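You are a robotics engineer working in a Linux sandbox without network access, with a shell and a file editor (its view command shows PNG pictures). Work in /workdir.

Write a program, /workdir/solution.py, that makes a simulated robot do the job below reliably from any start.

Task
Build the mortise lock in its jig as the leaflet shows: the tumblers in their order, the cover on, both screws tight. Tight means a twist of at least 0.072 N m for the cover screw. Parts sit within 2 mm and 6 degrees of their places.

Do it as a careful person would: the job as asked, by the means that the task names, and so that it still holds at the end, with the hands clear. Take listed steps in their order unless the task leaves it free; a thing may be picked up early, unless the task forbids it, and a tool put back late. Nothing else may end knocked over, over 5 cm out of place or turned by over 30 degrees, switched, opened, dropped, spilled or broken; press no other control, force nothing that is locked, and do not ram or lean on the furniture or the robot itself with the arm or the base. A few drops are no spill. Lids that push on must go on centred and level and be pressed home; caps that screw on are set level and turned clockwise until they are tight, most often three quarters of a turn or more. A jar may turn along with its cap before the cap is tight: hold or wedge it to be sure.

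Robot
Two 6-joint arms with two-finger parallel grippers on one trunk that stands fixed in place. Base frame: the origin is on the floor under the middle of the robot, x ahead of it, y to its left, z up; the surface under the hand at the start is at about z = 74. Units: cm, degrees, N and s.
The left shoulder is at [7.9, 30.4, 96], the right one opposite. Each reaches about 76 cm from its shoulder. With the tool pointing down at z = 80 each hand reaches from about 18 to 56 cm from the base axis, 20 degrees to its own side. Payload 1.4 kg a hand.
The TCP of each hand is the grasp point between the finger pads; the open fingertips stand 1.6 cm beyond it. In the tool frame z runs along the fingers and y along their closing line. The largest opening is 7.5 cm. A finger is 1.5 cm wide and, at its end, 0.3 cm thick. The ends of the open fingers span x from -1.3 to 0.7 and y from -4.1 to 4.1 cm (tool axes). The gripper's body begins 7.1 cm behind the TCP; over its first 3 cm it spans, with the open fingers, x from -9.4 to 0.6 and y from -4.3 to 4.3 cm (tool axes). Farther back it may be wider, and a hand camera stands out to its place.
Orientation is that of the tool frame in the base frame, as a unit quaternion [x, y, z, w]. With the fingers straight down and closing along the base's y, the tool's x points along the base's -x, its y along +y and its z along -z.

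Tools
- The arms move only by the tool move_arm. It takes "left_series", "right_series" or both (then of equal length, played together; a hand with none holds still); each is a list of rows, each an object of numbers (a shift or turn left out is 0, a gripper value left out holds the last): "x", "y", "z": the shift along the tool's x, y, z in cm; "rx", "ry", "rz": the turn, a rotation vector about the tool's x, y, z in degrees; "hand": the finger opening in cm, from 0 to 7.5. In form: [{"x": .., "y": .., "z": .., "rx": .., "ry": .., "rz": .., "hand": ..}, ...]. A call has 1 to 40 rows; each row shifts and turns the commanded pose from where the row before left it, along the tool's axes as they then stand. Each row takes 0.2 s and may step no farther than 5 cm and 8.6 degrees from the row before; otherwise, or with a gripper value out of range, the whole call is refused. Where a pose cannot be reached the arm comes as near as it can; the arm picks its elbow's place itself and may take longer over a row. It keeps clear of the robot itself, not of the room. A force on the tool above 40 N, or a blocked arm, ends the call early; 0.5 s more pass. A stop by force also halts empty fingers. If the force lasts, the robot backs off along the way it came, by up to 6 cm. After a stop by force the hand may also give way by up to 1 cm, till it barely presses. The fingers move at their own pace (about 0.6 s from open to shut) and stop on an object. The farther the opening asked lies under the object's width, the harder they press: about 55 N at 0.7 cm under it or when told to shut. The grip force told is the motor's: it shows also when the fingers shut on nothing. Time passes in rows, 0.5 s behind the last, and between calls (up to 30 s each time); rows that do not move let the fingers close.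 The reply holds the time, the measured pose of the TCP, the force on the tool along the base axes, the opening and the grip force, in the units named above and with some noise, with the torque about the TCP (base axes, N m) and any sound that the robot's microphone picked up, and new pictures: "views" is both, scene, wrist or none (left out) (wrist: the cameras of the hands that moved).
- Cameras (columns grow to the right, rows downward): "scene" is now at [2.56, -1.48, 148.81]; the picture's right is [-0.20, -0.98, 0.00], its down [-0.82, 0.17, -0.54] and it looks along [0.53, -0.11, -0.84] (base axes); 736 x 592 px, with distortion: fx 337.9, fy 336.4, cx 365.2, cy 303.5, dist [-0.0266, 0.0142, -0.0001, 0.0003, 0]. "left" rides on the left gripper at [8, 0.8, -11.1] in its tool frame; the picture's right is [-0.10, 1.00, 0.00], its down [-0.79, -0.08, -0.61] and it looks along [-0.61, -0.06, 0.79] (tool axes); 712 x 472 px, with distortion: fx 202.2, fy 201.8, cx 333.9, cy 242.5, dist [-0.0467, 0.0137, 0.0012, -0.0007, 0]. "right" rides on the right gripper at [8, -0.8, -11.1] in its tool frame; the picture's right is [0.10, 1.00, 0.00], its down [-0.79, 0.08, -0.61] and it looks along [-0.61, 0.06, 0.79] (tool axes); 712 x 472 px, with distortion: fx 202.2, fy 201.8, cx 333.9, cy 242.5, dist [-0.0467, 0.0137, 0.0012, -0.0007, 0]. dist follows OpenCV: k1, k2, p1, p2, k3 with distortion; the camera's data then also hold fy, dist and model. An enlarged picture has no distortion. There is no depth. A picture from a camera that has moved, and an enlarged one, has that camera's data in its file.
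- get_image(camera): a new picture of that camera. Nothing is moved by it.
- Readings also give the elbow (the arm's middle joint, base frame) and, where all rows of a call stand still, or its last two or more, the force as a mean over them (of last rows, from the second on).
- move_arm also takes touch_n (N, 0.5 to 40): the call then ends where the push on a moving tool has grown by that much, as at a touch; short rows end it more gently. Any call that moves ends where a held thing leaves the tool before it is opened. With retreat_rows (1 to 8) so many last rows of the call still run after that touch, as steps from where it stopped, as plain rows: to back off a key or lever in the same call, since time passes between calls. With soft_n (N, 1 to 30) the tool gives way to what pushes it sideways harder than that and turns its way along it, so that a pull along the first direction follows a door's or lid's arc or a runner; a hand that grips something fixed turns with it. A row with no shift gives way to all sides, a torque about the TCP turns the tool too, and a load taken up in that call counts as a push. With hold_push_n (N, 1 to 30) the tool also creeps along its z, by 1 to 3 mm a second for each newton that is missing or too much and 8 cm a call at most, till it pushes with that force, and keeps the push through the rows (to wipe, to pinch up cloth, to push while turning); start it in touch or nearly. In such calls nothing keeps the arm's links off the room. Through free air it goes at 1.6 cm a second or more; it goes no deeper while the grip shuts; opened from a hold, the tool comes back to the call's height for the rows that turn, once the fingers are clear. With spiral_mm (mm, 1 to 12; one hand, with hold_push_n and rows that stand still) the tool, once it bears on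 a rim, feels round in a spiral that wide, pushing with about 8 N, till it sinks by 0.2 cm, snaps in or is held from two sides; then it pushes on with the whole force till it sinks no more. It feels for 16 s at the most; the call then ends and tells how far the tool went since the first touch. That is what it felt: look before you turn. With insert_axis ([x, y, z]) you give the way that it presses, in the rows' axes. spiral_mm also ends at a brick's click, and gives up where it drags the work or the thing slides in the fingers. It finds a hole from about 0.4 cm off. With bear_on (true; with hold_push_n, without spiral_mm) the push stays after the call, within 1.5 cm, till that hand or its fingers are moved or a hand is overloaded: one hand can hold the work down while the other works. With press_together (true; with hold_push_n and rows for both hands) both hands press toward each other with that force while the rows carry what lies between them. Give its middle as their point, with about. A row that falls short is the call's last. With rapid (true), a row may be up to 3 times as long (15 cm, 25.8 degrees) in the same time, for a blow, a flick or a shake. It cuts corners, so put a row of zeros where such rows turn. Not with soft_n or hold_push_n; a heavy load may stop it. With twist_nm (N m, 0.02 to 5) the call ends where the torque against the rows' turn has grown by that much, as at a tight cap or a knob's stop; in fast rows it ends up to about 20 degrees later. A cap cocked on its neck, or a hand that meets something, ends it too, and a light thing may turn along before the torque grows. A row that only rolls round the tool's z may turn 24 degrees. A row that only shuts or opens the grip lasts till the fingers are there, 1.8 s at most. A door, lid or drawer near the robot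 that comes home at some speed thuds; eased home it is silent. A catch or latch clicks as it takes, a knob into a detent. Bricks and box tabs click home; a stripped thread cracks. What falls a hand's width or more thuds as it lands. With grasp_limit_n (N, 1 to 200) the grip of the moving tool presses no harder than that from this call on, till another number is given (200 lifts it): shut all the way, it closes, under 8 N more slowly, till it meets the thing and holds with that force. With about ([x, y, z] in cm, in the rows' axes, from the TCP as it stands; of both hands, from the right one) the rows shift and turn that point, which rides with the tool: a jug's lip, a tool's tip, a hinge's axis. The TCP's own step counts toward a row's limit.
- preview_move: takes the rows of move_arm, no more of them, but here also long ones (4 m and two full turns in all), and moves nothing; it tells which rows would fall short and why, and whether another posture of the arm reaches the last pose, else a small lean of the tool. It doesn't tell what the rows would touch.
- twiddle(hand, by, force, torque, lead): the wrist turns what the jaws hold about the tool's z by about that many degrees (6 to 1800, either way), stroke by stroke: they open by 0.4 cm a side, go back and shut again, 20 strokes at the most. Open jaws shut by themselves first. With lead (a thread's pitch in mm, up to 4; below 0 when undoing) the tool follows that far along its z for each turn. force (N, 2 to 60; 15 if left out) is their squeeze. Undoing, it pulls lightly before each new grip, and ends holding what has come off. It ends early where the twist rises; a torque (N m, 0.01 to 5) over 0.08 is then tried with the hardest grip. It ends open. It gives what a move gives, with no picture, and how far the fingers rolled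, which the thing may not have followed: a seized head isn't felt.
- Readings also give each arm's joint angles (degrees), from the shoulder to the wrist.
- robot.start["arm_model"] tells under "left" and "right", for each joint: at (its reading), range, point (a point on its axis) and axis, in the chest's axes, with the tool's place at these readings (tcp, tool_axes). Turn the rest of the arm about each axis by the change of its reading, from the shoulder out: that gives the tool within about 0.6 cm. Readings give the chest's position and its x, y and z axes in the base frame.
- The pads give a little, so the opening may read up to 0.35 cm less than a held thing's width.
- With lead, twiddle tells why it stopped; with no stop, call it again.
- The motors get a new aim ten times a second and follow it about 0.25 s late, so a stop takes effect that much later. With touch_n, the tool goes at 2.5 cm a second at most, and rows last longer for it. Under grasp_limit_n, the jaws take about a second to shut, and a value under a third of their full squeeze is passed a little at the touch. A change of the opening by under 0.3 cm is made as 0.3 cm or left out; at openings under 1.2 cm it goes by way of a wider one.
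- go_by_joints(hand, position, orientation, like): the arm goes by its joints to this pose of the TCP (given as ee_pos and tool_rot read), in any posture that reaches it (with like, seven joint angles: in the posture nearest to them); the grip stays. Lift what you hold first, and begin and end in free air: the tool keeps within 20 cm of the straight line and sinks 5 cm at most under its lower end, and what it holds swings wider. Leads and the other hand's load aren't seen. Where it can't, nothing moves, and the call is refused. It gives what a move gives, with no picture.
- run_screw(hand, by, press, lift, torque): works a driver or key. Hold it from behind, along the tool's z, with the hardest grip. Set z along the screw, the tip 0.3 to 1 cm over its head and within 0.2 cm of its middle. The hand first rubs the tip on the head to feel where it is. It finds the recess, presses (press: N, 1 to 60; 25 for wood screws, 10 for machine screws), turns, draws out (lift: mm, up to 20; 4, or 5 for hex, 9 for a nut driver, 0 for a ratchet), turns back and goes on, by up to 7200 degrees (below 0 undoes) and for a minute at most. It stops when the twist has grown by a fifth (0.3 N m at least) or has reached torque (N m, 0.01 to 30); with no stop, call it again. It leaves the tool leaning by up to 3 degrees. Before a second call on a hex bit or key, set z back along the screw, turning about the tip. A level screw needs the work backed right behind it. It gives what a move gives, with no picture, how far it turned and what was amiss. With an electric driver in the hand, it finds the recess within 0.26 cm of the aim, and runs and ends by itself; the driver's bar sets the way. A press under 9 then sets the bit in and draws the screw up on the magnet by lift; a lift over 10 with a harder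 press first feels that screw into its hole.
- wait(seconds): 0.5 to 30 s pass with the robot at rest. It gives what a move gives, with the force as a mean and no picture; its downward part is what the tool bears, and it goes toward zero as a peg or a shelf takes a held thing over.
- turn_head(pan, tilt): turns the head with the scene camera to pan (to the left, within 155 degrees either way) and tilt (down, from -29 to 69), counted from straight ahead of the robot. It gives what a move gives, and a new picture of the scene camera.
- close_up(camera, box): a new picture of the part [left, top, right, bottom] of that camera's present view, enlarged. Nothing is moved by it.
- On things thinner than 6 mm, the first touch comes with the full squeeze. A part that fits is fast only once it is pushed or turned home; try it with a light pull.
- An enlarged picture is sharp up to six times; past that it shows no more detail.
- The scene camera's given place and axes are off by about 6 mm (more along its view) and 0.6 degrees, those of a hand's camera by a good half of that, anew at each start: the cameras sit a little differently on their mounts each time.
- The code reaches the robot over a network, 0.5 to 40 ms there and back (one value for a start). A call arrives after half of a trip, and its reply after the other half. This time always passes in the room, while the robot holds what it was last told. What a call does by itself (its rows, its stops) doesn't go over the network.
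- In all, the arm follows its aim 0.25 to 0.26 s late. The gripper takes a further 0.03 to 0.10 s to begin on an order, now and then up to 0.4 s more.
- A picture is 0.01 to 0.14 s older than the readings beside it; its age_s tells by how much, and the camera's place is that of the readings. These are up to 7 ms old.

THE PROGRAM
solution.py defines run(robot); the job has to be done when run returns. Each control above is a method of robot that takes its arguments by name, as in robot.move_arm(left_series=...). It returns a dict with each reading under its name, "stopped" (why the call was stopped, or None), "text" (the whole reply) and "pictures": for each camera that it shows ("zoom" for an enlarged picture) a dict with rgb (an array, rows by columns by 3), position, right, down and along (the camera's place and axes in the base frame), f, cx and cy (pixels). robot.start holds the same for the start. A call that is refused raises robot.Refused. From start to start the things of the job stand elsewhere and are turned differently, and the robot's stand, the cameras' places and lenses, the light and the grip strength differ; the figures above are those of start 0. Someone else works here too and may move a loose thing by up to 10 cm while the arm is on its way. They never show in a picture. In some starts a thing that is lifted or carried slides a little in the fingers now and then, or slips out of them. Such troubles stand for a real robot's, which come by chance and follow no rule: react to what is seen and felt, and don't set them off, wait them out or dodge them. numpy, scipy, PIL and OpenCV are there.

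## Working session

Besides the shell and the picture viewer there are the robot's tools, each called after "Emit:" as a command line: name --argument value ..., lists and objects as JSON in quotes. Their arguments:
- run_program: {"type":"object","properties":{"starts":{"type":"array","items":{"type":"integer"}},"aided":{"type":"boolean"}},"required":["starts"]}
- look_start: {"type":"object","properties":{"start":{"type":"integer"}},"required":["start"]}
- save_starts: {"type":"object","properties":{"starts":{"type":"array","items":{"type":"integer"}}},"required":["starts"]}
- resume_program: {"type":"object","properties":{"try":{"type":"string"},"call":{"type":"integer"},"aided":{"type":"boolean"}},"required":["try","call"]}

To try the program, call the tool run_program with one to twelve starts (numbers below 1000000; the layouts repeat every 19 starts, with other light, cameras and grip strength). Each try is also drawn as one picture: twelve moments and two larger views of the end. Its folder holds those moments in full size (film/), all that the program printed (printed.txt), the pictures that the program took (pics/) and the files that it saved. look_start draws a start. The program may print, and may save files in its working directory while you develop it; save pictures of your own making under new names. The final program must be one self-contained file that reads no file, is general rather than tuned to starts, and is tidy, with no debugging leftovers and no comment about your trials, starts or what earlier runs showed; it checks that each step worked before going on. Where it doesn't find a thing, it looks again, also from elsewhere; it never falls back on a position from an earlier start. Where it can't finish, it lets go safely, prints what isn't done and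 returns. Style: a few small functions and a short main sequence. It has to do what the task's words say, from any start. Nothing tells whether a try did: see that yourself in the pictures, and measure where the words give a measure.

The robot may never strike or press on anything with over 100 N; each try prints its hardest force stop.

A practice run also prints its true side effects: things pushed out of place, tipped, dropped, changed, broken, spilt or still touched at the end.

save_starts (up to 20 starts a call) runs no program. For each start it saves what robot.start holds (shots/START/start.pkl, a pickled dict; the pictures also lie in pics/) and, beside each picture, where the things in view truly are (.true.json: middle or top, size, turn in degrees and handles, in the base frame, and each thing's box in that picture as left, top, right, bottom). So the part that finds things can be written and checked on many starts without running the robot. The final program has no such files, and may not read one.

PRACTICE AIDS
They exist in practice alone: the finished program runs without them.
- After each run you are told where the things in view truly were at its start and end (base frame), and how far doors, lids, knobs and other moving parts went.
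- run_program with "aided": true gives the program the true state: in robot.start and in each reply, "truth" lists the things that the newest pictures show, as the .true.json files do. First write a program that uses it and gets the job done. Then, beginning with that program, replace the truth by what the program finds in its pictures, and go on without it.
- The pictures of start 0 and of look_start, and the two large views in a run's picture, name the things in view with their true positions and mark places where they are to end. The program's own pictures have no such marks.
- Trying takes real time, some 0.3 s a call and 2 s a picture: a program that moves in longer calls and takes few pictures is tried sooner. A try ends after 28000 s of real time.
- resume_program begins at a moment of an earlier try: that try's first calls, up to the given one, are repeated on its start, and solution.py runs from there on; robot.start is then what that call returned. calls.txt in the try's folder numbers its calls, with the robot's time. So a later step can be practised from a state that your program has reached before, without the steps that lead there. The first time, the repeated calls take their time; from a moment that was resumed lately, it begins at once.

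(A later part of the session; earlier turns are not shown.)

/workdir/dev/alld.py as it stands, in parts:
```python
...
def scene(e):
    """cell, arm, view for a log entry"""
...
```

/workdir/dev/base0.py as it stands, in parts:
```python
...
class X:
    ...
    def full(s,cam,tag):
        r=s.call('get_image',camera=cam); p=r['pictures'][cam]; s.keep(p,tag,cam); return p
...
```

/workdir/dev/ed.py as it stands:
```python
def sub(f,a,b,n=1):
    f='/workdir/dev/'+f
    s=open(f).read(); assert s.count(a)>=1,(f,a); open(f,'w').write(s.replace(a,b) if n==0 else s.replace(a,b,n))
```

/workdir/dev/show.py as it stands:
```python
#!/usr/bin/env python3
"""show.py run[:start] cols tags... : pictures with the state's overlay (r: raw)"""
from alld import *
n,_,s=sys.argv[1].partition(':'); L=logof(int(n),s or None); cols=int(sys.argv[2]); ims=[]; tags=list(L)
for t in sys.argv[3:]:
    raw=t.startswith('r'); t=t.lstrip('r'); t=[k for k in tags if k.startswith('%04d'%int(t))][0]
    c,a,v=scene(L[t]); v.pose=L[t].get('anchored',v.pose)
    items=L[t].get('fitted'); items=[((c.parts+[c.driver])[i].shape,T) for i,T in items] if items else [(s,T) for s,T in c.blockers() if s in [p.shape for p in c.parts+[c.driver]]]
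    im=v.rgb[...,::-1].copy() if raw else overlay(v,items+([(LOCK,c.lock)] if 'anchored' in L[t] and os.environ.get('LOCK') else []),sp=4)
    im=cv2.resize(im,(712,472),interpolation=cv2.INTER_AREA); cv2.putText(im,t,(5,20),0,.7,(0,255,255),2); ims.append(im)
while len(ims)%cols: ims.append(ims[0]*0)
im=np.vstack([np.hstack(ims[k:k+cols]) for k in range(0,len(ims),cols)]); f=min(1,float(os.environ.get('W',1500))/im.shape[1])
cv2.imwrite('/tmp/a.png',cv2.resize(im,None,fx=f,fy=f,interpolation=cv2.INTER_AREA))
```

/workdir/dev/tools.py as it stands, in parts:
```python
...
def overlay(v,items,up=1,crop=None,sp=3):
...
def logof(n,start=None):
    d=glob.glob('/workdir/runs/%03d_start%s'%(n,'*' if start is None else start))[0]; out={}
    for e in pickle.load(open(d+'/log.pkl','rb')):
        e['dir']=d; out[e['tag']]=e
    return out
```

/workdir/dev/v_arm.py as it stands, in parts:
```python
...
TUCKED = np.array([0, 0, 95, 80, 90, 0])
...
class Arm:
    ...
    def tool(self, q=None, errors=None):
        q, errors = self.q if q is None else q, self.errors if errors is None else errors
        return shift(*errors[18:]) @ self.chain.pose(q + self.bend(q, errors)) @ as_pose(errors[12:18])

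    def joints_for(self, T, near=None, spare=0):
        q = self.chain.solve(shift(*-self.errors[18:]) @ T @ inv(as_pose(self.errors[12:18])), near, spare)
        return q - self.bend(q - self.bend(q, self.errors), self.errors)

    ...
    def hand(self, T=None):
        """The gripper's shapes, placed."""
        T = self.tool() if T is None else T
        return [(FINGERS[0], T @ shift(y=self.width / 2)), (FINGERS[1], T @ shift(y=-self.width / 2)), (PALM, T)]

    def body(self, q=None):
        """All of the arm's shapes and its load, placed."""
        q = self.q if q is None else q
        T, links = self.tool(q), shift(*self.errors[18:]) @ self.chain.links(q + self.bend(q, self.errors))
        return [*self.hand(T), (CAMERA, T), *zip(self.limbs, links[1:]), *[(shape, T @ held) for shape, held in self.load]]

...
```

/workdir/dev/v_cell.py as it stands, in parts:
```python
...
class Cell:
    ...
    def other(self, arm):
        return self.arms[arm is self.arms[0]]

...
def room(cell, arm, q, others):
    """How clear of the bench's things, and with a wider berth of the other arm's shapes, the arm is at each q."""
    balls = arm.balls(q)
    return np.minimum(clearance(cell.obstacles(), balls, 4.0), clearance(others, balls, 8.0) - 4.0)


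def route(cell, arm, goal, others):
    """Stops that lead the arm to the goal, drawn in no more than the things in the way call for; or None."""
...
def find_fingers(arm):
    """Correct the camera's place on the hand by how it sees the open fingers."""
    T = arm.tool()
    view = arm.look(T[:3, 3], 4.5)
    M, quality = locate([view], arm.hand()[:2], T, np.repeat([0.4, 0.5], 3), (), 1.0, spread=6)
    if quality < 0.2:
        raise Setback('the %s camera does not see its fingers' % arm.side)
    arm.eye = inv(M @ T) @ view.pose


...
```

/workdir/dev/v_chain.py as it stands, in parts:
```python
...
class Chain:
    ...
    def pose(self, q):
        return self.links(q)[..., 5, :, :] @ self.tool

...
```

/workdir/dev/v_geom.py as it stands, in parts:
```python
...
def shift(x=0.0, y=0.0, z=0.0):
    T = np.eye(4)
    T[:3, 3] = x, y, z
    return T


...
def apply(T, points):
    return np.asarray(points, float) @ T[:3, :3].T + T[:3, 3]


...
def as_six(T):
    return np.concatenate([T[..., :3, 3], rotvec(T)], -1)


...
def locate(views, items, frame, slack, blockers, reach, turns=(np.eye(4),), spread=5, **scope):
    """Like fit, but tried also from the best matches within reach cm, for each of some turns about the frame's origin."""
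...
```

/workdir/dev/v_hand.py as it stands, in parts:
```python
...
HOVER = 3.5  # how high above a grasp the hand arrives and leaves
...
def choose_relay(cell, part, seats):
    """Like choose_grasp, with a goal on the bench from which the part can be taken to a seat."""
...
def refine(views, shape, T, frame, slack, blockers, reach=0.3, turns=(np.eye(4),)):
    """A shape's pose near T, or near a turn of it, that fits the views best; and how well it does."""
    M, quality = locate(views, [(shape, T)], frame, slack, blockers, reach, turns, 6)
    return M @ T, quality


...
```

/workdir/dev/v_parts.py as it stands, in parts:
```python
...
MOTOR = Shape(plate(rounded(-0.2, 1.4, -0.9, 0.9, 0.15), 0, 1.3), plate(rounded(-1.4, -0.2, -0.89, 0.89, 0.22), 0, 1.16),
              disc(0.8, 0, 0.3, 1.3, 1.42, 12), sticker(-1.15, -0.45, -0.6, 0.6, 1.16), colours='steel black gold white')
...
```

```bash
cd /workdir/dev; ./lg 047_start38 " lock 0" | sed -n '/= spring/,$p' | head -40; echo; ./lg 047_start42 | tail -22 | head -14; echo; ./lg 047_start44 | sed -n '/= motor/,$p' | head -24; echo;  ./lg 047_start45 " lock 0"| sed -n '/= spring/,$p' | head -60
```

```text
136 ===== spring
136 choose_grasp spring right w 1.2 pick h-0 t23 place h-0 t24
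139 refine 0139r q .77 [.09 -.09 -.07 -1.92 -4.05 5.52]
139 spot spring True [42.7 9.99 74.87] yaw 179 tilt 2
139 choose_grasp spring right w 1.2 pick h-1 t25 place h-0 t24
140 settle 
143 at grasp [.16 .15 .32]
144 grip 0 1.07 26.9
146 refine 0146r q .88 [-.15 .01 -.3 .58 2.92 .21]
148 post_observer h-50 t45 [-3. 24. 21.] own [-13. -. 9.]
150 refine 0149r,0150l q .79 [-.17 -.01 .09 .02 .03 .14]
152 settle 48,15,61 -4,7,17
154 refine 0153r,0154l q .78 [-.02 -.01 .03 -.75 .79 -.54]
157 settle 22,-10,44 13,16,32 6,9,32
160 refine 0159r,0160l q .82 [-.03 .02 -.14 .08 2.79 1.33]
160 seated False [-.23 -.07 -.15 .26 3.58 1.77]
163 settle -12,-15,21 12,5,47
165 refine 0164r,0165l q .79 [.01 -.01 .16 -.68 -2.34 -1.17]
166 settle 8,3,21
169 refine 0168r,0169l q .79 [-.01 . -.14 -.33 .1 1.12]
169 seated True [-.04 -.04 -.13 -.2 .75 1.53]
171 grip 1.67 1.66 .0
174 refine 0173r,0174l q .78 [-. -.01 -.24 -.48 -.6 -.12]
174 seated False [-. -.01 -.24 -.48 -.6 -.12]
174 check_seated:1391 < put_in:1383 < fetch_and_fit:1525 < <lambda>:1572 < persist:1556 Setback('the spring does not sit right')
174 choose_grasp spring None
174 choose_grasp spring None
174 choose_grasp spring None
174 choose_grasp spring None
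174 choose_grasp spring None
174 choose_grasp spring None
174 choose_grasp spring None
174 choose_grasp spring None
174 choose_grasp spring None
174 choose_grasp spring None
174 choose_grasp spring None
174 choose_grasp spring None
174 choose_grasp spring None
174 choose_grasp spring None
174 choose_grasp spring None

60 settle 22,-8,33 -11,-2,9 43,27,66 13,1,29
64 settle -14,-3,24 20,9,36
67 seated True [.01 -.03 .15 .84 -.41 -.51]
69 grip 2.53 2.52 .1
72 seated True [-. -.04 .1 -.88 .27 -.82]
72 ===== motor
72 choose_grasp motor None
72 choose_grasp motor right w 1.8 pick h51 t1 place h40 t0
72 travel:1014 < approach:1221 < fetch_and_fit:1522 < <lambda>:1572 < persist:1556 Setback('the right arm finds no free way')
72 choose_grasp motor None
72 choose_grasp motor right w 1.8 pick h51 t1 place h40 t0
72 travel:1014 < approach:1221 < fetch_and_fit:1522 < <lambda>:1572 < persist:1556 Setback('the right arm finds no free way')
72 choose_grasp motor None
72 choose_grasp motor right w 1.8 pick h51 t1 place h40 t0

82 ===== motor
82 choose_grasp motor left w 1.8 pick h121 t1 place h0 t-0
84 spot motor True [44.75 35.83 75.31] yaw 122 tilt 1
84 choose_grasp motor left w 1.8 pick h122 t1 place h0 t-0
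90 settle 19,6,20 13,2,2 -12,-13,-6 5,9,9 0,4,-2
91 at grasp [-.06 -.02 -.03]
92 grip 0 .0 10.8
93 grip 2.8 2.8 .1
94 grasp:1258 < fetch_and_fit:1523 < <lambda>:1572 < persist:1556 Setback('the fingers did not close on the motor')
94 choose_grasp motor left w 1.8 pick h122 t1 place h0 t-0
96 spot motor True [44.48 35.44 75.33] yaw 121 tilt 1
96 choose_grasp motor left w 1.8 pick h121 t1 place h0 t-0
98 settle 4,-9,14
99 at grasp [.09 -. -.06]
100 grip 0 .0 21.1
101 grip 2.8 2.8 .0
102 grasp:1258 < fetch_and_fit:1523 < <lambda>:1572 < persist:1556 Setback('the fingers did not close on the motor')
102 choose_grasp motor left w 1.8 pick h121 t1 place h0 t-0
104 spot motor True [44.36 35.37 75.33] yaw 121 tilt 1
104 choose_grasp motor left w 1.8 pick h121 t1 place h0 t-0
107 settle 8,6,10 2,-0,1
110 at grasp [-.05 .01 -.01]
111 grip 0 .0 21.2
112 grip 2.8 2.8 .0

166 ===== spring
166 choose_grasp spring left w 1.2 pick h2 t24 place h0 t24
168 refine 0168l q .81 [.11 -.1 -.27 1.72 12.48 6.93]
168 spot spring True [48.23 20.57 74.34] yaw 1 tilt 14
168 choose_grasp spring left w 1.2 pick h0 t16 place h0 t30
171 settle 13,-6,23 2,1,13
174 at grasp [. -.04 .48]
175 grip 0 1.06 29.2
177 refine 0177l q .83 [-.31 -.02 -.28 .47 -7.51 -1. ]
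180 post_observer h89 t60 [-. -29. 14.] own [-12. 1. 10.]
182 refine 0181l,0182r q .72 [-.13 .01 .18 1.18 -3.03 .37]
182 reach:674 < settle:696 < settle:1663 < try_entry:1337 < <genexpr>:1380 < put_in:1380 < fetch_and_fit:1525 < <lambda>:1572 < persist:1556 Setback('the left arm cannot reach there')
187 grip 2.56 2.58 .2
188 choose_grasp spring left w 1.2 pick h-0 t24 place h0 t24
190 refine 0190l q .87 [.04 -.02 -.2 -1.51 9.39 -.87]
190 spot spring True [47.93 38.82 74.12] yaw 180 tilt 10
190 choose_grasp spring left w 1.2 pick h-0 t14 place h0 t24
195 settle 10,-1,29 -11,4,9 10,6,16 -7,1,-21
196 at grasp [-.04 -. .13]
197 grip 0 1.06 30.0
199 refine 0199l q .81 [.07 -.04 .03 -.06 -3.11 -.68]
201 post_observer h89 t60 [-. -29. 14.] own [-12. 1. 10.]
203 refine 0202l,0203r q .69 [-.05 -.03 .04 .23 .03 -1.43]
209 settle 15,30,56 -14,10,-79 23,-25,112 -7,-9,-21 27,-12,56 23,-11,120
211 refine 0210l,0211r q .71 [-.1 . .08 .9 -.2 -.37]
219 settle 0,2,-14 3,-8,12 23,-20,71 6,-0,58 24,-10,24 22,1,30 -12,2,-20 19,-28,69
222 refine 0221l,0222r q .78 [.44 -.01 -.27 -.31 .92 .9 ]
222 seated False [.31 .06 .04 .27 1.08 1.05]
224 STOPPED move_arm stopped in row 4 (left hand): the held thing left the tool; the commanded pose is now the measured one
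224 follow:650 < settle:696 < settle:1663 < try_entry:1337 < <genexpr>:1380 < put_in:1380 < fetch_and_fit:1525 < <lambda>:1572 < persist:1556 Setback('the way of the left arm is blocked')
235 fetch_and_fit:1521 < <lambda>:1572 < persist:1556 Setback('the spring is not to be seen')
244 fetch_and_fit:1521 < <lambda>:1572 < persist:1556 Setback('the spring is not to be seen')
253 fetch_and_fit:1521 < <lambda>:1572 < persist:1556 Setback('the spring is not to be seen')
253 ===== end
```

```bash
cd /workdir/dev; ./lg 047_start44 xxx | grep -v choose | head -42 | cut -c1-100; ./show.py 47:44 2 84 96; cp /tmp/a.png /tmp/a1.png; ./show.py 47:38 2 173 174; python3 -c "
import cv2,numpy as np
cv2.imwrite('/tmp/a.png',np.vstack([cv2.imread('/tmp/a1.png'),cv2.imread('/tmp/a.png')]))"
```

```text
13 eye [.09 .09 -.31 -.58 -.68 -.86]
14 lock 0014l q .77 [.75 -1.32 .73 -2.56 -2.45 -.4 ]
16 lock 0016l q .74 [-.42 -.34 .14 .96 -1.99 -.19]
18 lock 0018l q .76 [.46 .14 .39 -.68 -.02 -.12]
20 lock 0020l q .82 [-.07 .16 -.18 -.22 -.14 .22]
22 lock 0022l q .83 [-.24 -.12 .05 . -.77 -.29]
25 lock 0025l q .76 [-.34 .6 -.36 .01 .33 .12]
28 lock 0028l q .78 [-.02 -.03 -.02 -.46 .62 -.07]
31 eye [-.22 .24 .09 .02 -.36 -.34]
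32 lock 0032r q .81 [-.73 -1.29 .02 -1.33 1.04 -.75]
34 lock 0034r q .87 [-.06 .51 .4 .1 .32 .18]
36 lock 0036r q .80 [-.14 -.31 -.15 -.64 .6 .22]
38 lock 0038r q .83 [.2 .22 -.1 -.06 .58 .15]
40 lock 0040r q .85 [-.15 .01 -.32 -.19 .72 -.31]
42 lock 0042r q .84 [.06 .04 .2 -.02 -.02 .07]
44 lock 0044r q .82 [.15 -.02 -.13 .25 -.7 -.48]
44 ===== switch
47 refine 0047r q .81 [-.1 .11 .02 13.57 12.94 -8.44]
47 spot switch True [32.68 -41.77 75.09] yaw 129 tilt 23
49 refine 0049r q .86 [-.07 .04 -.04 6.53 4.15 -2.49]
49 spot switch True [32.55 -41.7 75.05] yaw 130 tilt 21
53 settle -15,-10,-22 4,-11,16 8,-1,-10
54 at grasp [-.01 .05 .13]
55 grip 0 1.89 28.9
57 refine 0057r q .86 [-.12 -.03 -.19 .92 -1.25 -.11]
60 post_observer h-50 t60 [-5. 31. 7.] own [ 1. -10. 12.]
61 lock 0061r q .82 [.1 -.17 .12 -.47 .03 -.22]
62 lock 0062l q .76 [.18 -.02 .19 -.07 -.06 -.13]
62 refine 0061r,0062l q .80 [. -.01 -. -.03 -.41 -.58]
64 settle 35,9,48 14,14,55
65 lock 0065r q .80 [-.13 .1 .01 -.58 .14 .1 ]
66 lock 0066l q .71 [-.09 -.06 -.03 -.17 -.07 -.17]
66 refine 0065r,0066l q .83 [-. .01 -.03 1.63 .54 .44]
74 settle 1,14,16 14,17,58 10,-5,20 15,15,33 14,4,47 -10,7,9 17,1,25 18,27,65
76 lock 0076r q .77 [.05 -.02 .12 -.59 .29 .17]
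77 lock 0077l q .70 [-.23 -.04 -.05 -.09 .09 -.25]
77 refine 0076r,0077l q .81 [. . .01 .72 .84 .59]
77 seated True [-.02 -.01 .12 .42 1.15 .56]
79 grip 2.49 2.48 .1
81 lock 0081r q .76 [-.09 .03 -.27 -.9 .51 .1 ]
82 lock 0082l q .71 [-.12 -.02 .01 -.13 .17 -.3 ]
82 refine 0081r,0082l q .83 [-.01 -.03 .11 -.22 .41 .63]
```

View /tmp/a.png

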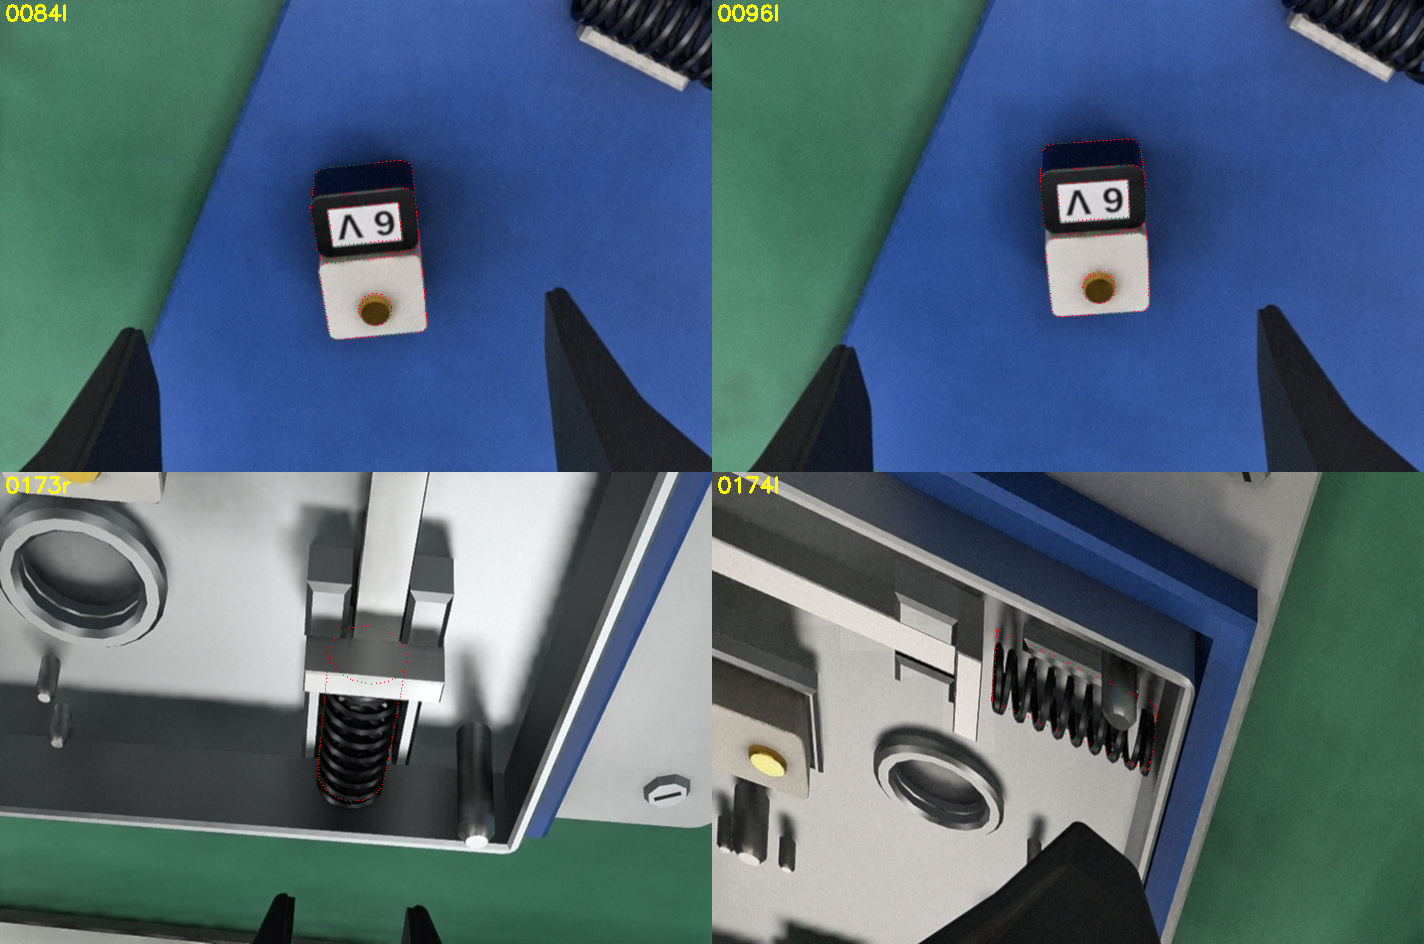

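```bash
cd /workdir/dev; ls /workdir/runs/047_start44/film /workdir/runs/047_start44/pics | head -30; python3 - <<'E'
from alld import *
L=logof(47,44)
for t in ('0084l','0096l','0104l'):
    c,a,v=scene(L[t]); T=L[t]['fitted'][0][1]
    print(t,'lock',c.lock[:3,3],'q',a.q,'tool',a.tool()[:3,3],'raw',a.chain.pose(a.q)[:3,3],'cam',v.pose[:3,3])
    for sl in (.3,3):
        U,q=refine([v],MOTOR,T,shift(*apply(T,MOTOR.middle)),(sl*3,sl*3,sl,6,6,10),a.hand()); print(sl,apply(U,MOTOR.middle),q)
print(a.errors)
E
./lg 047_start44 xxx | sed -n '/= motor/,$p' | grep refine
```

```text
/workdir/runs/047_start44/film:
00_0s.png
01_22s.png
02_33s.png
03_64s.png
04_85s.png
05_107s.png
06_124s.png
07_149s.png
08_176s.png
09_208s.png
10_232s.png
11_272s.png

/workdir/runs/047_start44/pics:
000_left.json
000_left.png
000_right.json
000_right.png
000_scene.json
000_scene.png
004_scene.json
004_scene.png
005_zoom.json
005_zoom.png
006_zoom.json
006_zoom.png
007_zoom.json
007_zoom.png
008_zoom.json
0084l lock [44.979  5.219 75.042] q [  12.348   38.062   94.829   50.847   88.327 -108.16 ] tool [45.038 35.639 79.81 ] raw [45.98 34.97 80.32] cam [48.606 27.969 91.004]
0.3 [44.754 35.83  75.31 ] 0.8802586604604741
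3 [44.754 35.83  75.31 ] 0.8802243779671548
0096l lock [44.979  5.219 75.042] q [  12.339   37.897   93.507   53.537   87.819 -110.058] tool [44.863 35.79  80.385] raw [45.82 35.13 80.91] cam [48.923 28.193 91.461]
0.3 [44.477 35.437 75.332] 0.8786645518054723
3 [44.477 35.437 75.331] 0.8785724809867089
0104l lock [44.979  5.219 75.042] q [  11.854   37.353   94.767   52.741   87.914 -110.024] tool [44.613 35.348 80.269] raw [45.56 34.7  80.79] cam [48.584 27.729 91.362]
0.3 [44.366 35.369 75.333] 0.8740230830170671
3 [44.366 35.369 75.331] 0.8739126178558059
[ 0.619 -0.7    0.066 -3.172  0.507  0.951 -0.     0.055 -0.021  0.199  0.247  0.    -0.314  0.085  0.492  0.48   0.741 -0.037 -1.983 -0.135 -0.204]
84 refine 0084l q .88 [.01 -.01 .03 .01 .02 .01]
96 refine 0096l q .88 [.01 -.02 .04 -.09 .07 -.01]
104 refine 0104l q .88 [.01 -.02 .04 .05 -.18 . ]
115 refine 0115l q .88 [.01 -.02 .04 .06 -.11 -.02]
128 refine 0128l q .88 [.01 -.02 .04 .01 .02 .01]
```

```bash
cd /workdir/dev; python3 - <<'E'
from alld import *
L=logof(47,44); ims=[]
c0,a0,v=scene(L['0084l'])
for t in ('0013l','0084l'):
    c,a,v=scene(L[t]); a.eye=a0.eye; v.pose=a.tool()@a.eye; print(a.width)
    ims.append(overlay(v,a.hand()[:2],sp=4))
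cv2.imwrite('/tmp/a.png',np.hstack(ims))
for s in (38,42,44,45):
    L=logof(47,s); c,a,v=scene(L['end'])
    for a in c.arms: print(s,a.errors[12:18])
E
grep -h eye /workdir/runs/047*/log.txt
```

```text
5.98
5.81
38 [ 0.167 -0.067  0.062  0.267  0.327  0.166]
38 [ 0.13   0.013 -0.03  -0.184  0.205  0.133]
42 [ 0.114 -0.056 -0.099 -0.108  0.242  0.084]
42 [ 0.207  0.024  0.006 -0.035  0.306 -0.047]
44 [-0.314  0.085  0.492  0.48   0.741 -0.037]
44 [ 0.21  -0.047  0.079  0.271  0.187  0.05 ]
45 [ 0.197 -0.021 -0.042  0.293  0.232 -0.037]
45 [ 0.178  0.039 -0.054 -0.28   0.279 -0.075]
[13 31s] eye [ 0.14  0.12 -0.15  0.19 -0.19 -0.24]
[29 66s] eye [-0.22 -0.    0.04  0.17 -0.22 -0.05]
[13 28s] eye [-0.34 -0.    0.02  0.38 -0.14  0.84]
[30 64s] eye [-0.03  0.08  0.14 -0.08 -0.19 -0.27]
[13 30s] eye [ 0.09  0.09 -0.31 -0.58 -0.68 -0.86]
[31 72s] eye [-0.22  0.24  0.09  0.02 -0.36 -0.34]
[13 29s] eye [-0.28  0.1   0.03 -0.46 -0.24 -0.54]
[31 71s] eye [-0.1  -0.08  0.15  0.18 -0.08  0.55]
```

View /tmp/a.png

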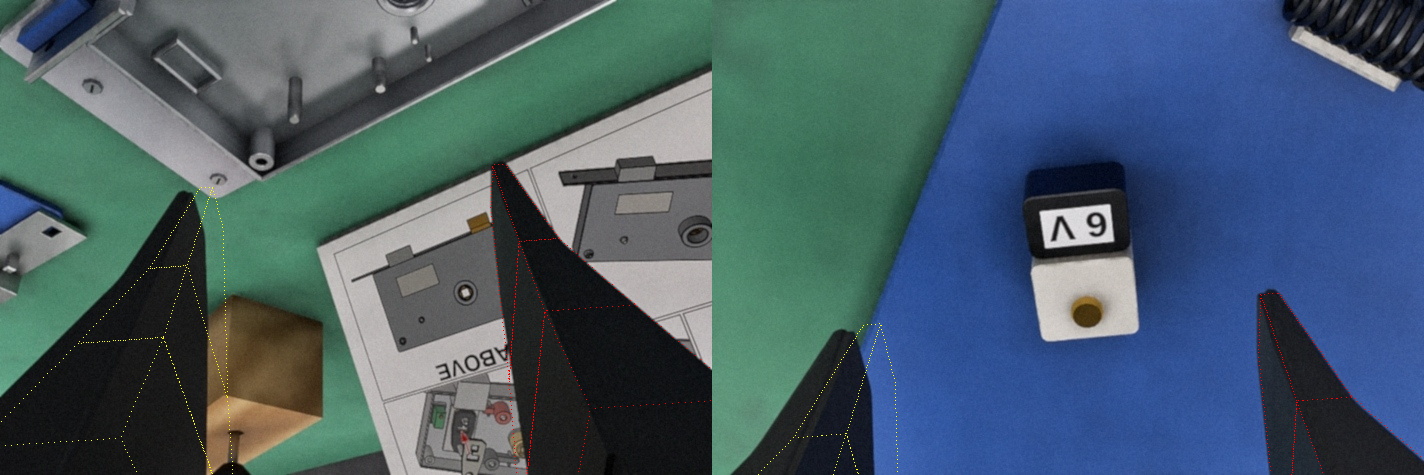

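```bash
cd /workdir/dev; python3 - <<'E'
from ed import sub
sub('v_cell.py',"""    M, quality = locate([view], arm.hand()[:2], T, np.repeat([0.4, 0.5], 3), (), 1.0, spread=6)
    if quality < 0.2:""","""    fits = [locate([view], arm.hand()[:2], T, np.repeat([0.5, 0.5], 3), (), 1.0, spread=6, zooms=(zoom,)) for zoom in np.arange(0.91, 1.1, 0.03)]
    M, quality = max(fits, key=lambda f: f[1])
    if quality < 0.35:""")
sub('v_cell.py',"np.repeat([0.5, 0.5], 3)","np.full(6, 0.5)")
E
python3 - <<'E'
from alld import *
for s in (38,42,44,45):
    L=logof(47,s)
    for t in [t for t in L if 'radius' in L[t] and L[t]['radius']==4.5][:2]:
        c,a,v=scene(L[t]); e=a.eye; T=a.tool()
        print([round(locate([v], a.hand()[:2], T, np.full(6,.5), (), 1.0, spread=6, zooms=(z,))[1],2) for z in np.arange(0.91, 1.1, 0.03)],end=' ')
        find_fingers(a); print(s,t,as_six(a.eye@inv(e)))
L=logof(47,42); c,_,_=scene(L['motor']); p=c.parts[1]; print(p.middle)
t=[t for t in L if t.endswith('top')][0]; c.top=scene(L[t])[2]
seats=c.lock@p.seat@np.array(p.same); arm,G,w,goal=choose_relay(c,p,seats)
g=arm.joints_for(shift(z=HOVER)@p.pose@G); o=c.other(arm); print(arm.q,g,o.q)
print(room(c,arm,g,o.body()),room(c,arm,g,o.body(o.parked)),room(c,arm,arm.q,o.body()),room(c,o,o.q,arm.body()))
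print(route(c,o,o.parked,arm.body()),route(c,arm,g,o.body(o.parked)))
inward = np.array([0, 1, 1, 1, 1, 0])
for a,b in ((0,0),(.2,.2),(.5,.5),(1,1)):
    stops = np.array([o.q, o.q + a * inward * (TUCKED - o.q), o.parked]); path = np.vstack([np.linspace(p, q, int(np.abs(q - p).max() / 3) + 2) for p, q in zip(stops, stops[1:])])
    print(room(c,o,path,arm.body()).round(1))
E
```

```text
[0.45, 0.45, 0.45, 0.45, 0.45, 0.45, 0.45] 38 0013l [ 0.138  0.121 -0.159  0.256 -0.215 -0.097]
[0.39, 0.39, 0.39, 0.39, 0.39, 0.39, 0.39] 38 0029r [-0.219 -0.002  0.029  0.153 -0.235 -0.056]
[0.37, 0.37, 0.37, 0.37, 0.37, 0.37, 0.37] 42 0013l [-0.336 -0.007  0.016  0.344 -0.143  0.757]
[0.38, 0.38, 0.38, 0.38, 0.38, 0.38, 0.38] 42 0030r [-0.029  0.076  0.142 -0.098 -0.196 -0.31 ]
[0.36, 0.36, 0.36, 0.36, 0.45, 0.45, 0.45] 44 0013l [-0.435  0.254  0.61  -0.489  0.003 -0.451]
[0.37, 0.37, 0.37, 0.43, 0.43, 0.44, 0.43] 44 0031r [-0.226  0.237  0.093  0.025 -0.346 -0.337]
[0.38, 0.38, 0.38, 0.38, 0.38, 0.38, 0.38] 45 0013l [-0.279  0.102  0.026 -0.404 -0.252 -0.425]
[0.38, 0.38, 0.38, 0.38, 0.38, 0.38, 0.38] 45 0031r [-0.101 -0.085  0.157  0.163 -0.065  0.486]
[ 40.68  -15.779  74.928]
[ 25.988  54.578  64.857  59.194  87.88  -60.995] [ 24.868  39.231  94.115  45.082  88.276 -24.251] [-30.294  15.    123.848   1.57  138.777  38.002]
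0.7161537710937296 2.628187344661721 0.7066183932022359 0.4355308520778607
None [[ 25.988  54.578  64.857  59.194  87.88  -60.995]
 [ 24.868  31.385  94.292  52.065  88.62  -24.251]
 [ 24.868  39.231  94.115  45.082  88.276 -24.251]]
[ 0.4  0.4  0.4 -0.6  2.6  4.   4.   4.   4.   4.   4.   4.   4.   4.   4.   4.   4.   4.   4.   4.   4.   4.   4.   4.   4.   4.   4.   4.   4.   4.   4.   4.   4.   4.   4.   4.   4.   4.   4.
  4. ]
[0.4 0.3 0.3 0.1 0.2 1.  1.2 1.2 3.2 4.  4.  4.  4.  4.  4.  4.  4.  4.  4.  4.  4.  4.  4.  4.  4.  4.  4.  4.  4.  4.  4.  4.  4.  4.  4.  4.  4.  4.  4.  4.  4.  4.  4.  4.  4. ]
[0.4 0.3 0.3 0.1 0.2 1.1 1.3 1.8 2.5 2.9 3.4 4.  4.  4.  4.  4.  4.  4.  4.  4.  4.  4.  4.  4.  4.  4.  4.  4.  4.  4.  4.  4.  4.  4.  4.  4.  4.  4.  4.  4.  4.  4.  4.  4.  4.  4.  4.  4.  4.
 4.  4.  4.  4. ]
[0.4 0.3 0.3 0.1 0.2 1.1 1.4 2.  2.7 3.1 3.6 4.  4.  4.  4.  4.  4.  4.  4.  4.  4.  4.  4.  4.  4.  4.  4.  4.  4.  4.  4.  4.  4.  4.  4.  4.  4.  4.  4.  4.  4.  4.  4.  4.  4.  4.  4.  4.  4.
 4.  4.  4.  4.  4.  4.  4.  4.  4.  4.  4.  4.  4.  4.  4.  4.  4. ]
```

```bash
cd /workdir/dev; python3 - <<'E'
from alld import *
import re
# landing scatter against elbow angle
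rows=[]
for n,s in [(47,38),(47,42),(47,44),(47,45),(39,19),(33,19),(32,19),(31,19),(30,19)]:
    L=logof(n,s); d=list(L.values())[0]['dir']
    looks=[(int(t[:4]),t,e) for t,e in L.items() if t[-1] in 'lr' and t[0]=='0']
    for line in open(d+'/log.txt'):
        m=re.match(r'\[(\d+) \d+s\]\s+settle (.+)',line)
        if m and len(m[2].split())>=3:
            x=np.array([[float(v) for v in w.split(',')] for w in m[2].split()])
            nxt=[e for k,t,e in looks if k>int(m[1])]
            if not nxt: continue
            arms=nxt[0]['state']['arms']; a=[a for a in arms if a['load']]
            if a: rows.append((a[0]['q'],np.sqrt((x[1:,:2].var(0,ddof=1)).sum()),x[1:,2].std(ddof=1),len(x)))
for q,h,z,n in sorted(rows,key=lambda r:r[0][2]): print(q.round(),'%.0f %.0f'%(h,z),n)
E
```

```text
[-32.  72.  31.  59.  81. -30.] 23 86 6
[-31.  72.  38.  54.  82. -31.] 18 33 8
[-33.  66.  45.  60.  86. -30.] 7 30 3
[-33.  68.  46.  57.  86. -30.] 23 26 8
[-48.  64.  48.  53.  75. -51.] 18 41 6
[-48.  65.  53.  47.  74. -51.] 21 23 7
[-6. 60. 58. 40. 96. 10.] 12 30 5
[ 25.  60.  62.  59.  87. -63.] 25 27 8
[ 25.  57.  65.  56.  85. -63.] 31 29 4
[ 24.  57.  67.  55.  84. -63.] 8 2 3
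[ 39.  56.  67.  50.  85. -51.] 15 21 8
[13. 50. 78. 53. 87.  6.] 29 12 3
[13. 52. 78. 52. 87.  6.] 11 7 5
[13. 52. 79. 51. 87.  6.] 16 10 5
[13. 51. 81. 49. 87.  6.] 9 4 3
[13. 51. 81. 49. 87.  6.] 4 4 3
[13. 51. 81. 48. 88.  6.] 6 6 3
[16. 48. 82. 52. 89. 85.] 12 15 8
[12. 43. 89. 36. 96. 14.] 11 20 4
[-29.  42.  90.  49.  89. -12.] 13 9 4
[ 28.  44.  95.  17. 101.  19.] 7 0 3
[  4.  40.  96.  22. 100.  20.] 14 11 4
[-69.  41. 105.  44.  62.  64.] 11 16 3
[-17.  33. 105.  29.  68. -65.] 21 22 5
[ -4.  36. 112.   7.  44. -56.] 18 27 5
[-39.  29. 116.  50.  81.  98.] 8 18 3
[-15.  23. 127.  40.  91. -20.] 9 4 3
```

```bash
cd /workdir/dev; wc -l v_*.py x_log*.py
```

```text
  176 v_arm.py
   37 v_case.py
  159 v_cell.py
   74 v_chain.py
  117 v_drive.py
  374 v_geom.py
  283 v_hand.py
   71 v_job.py
   74 v_kit.py
   68 v_parts.py
  148 v_scene.py
   53 x_log.py
   48 x_log2.py
 1682 total
```

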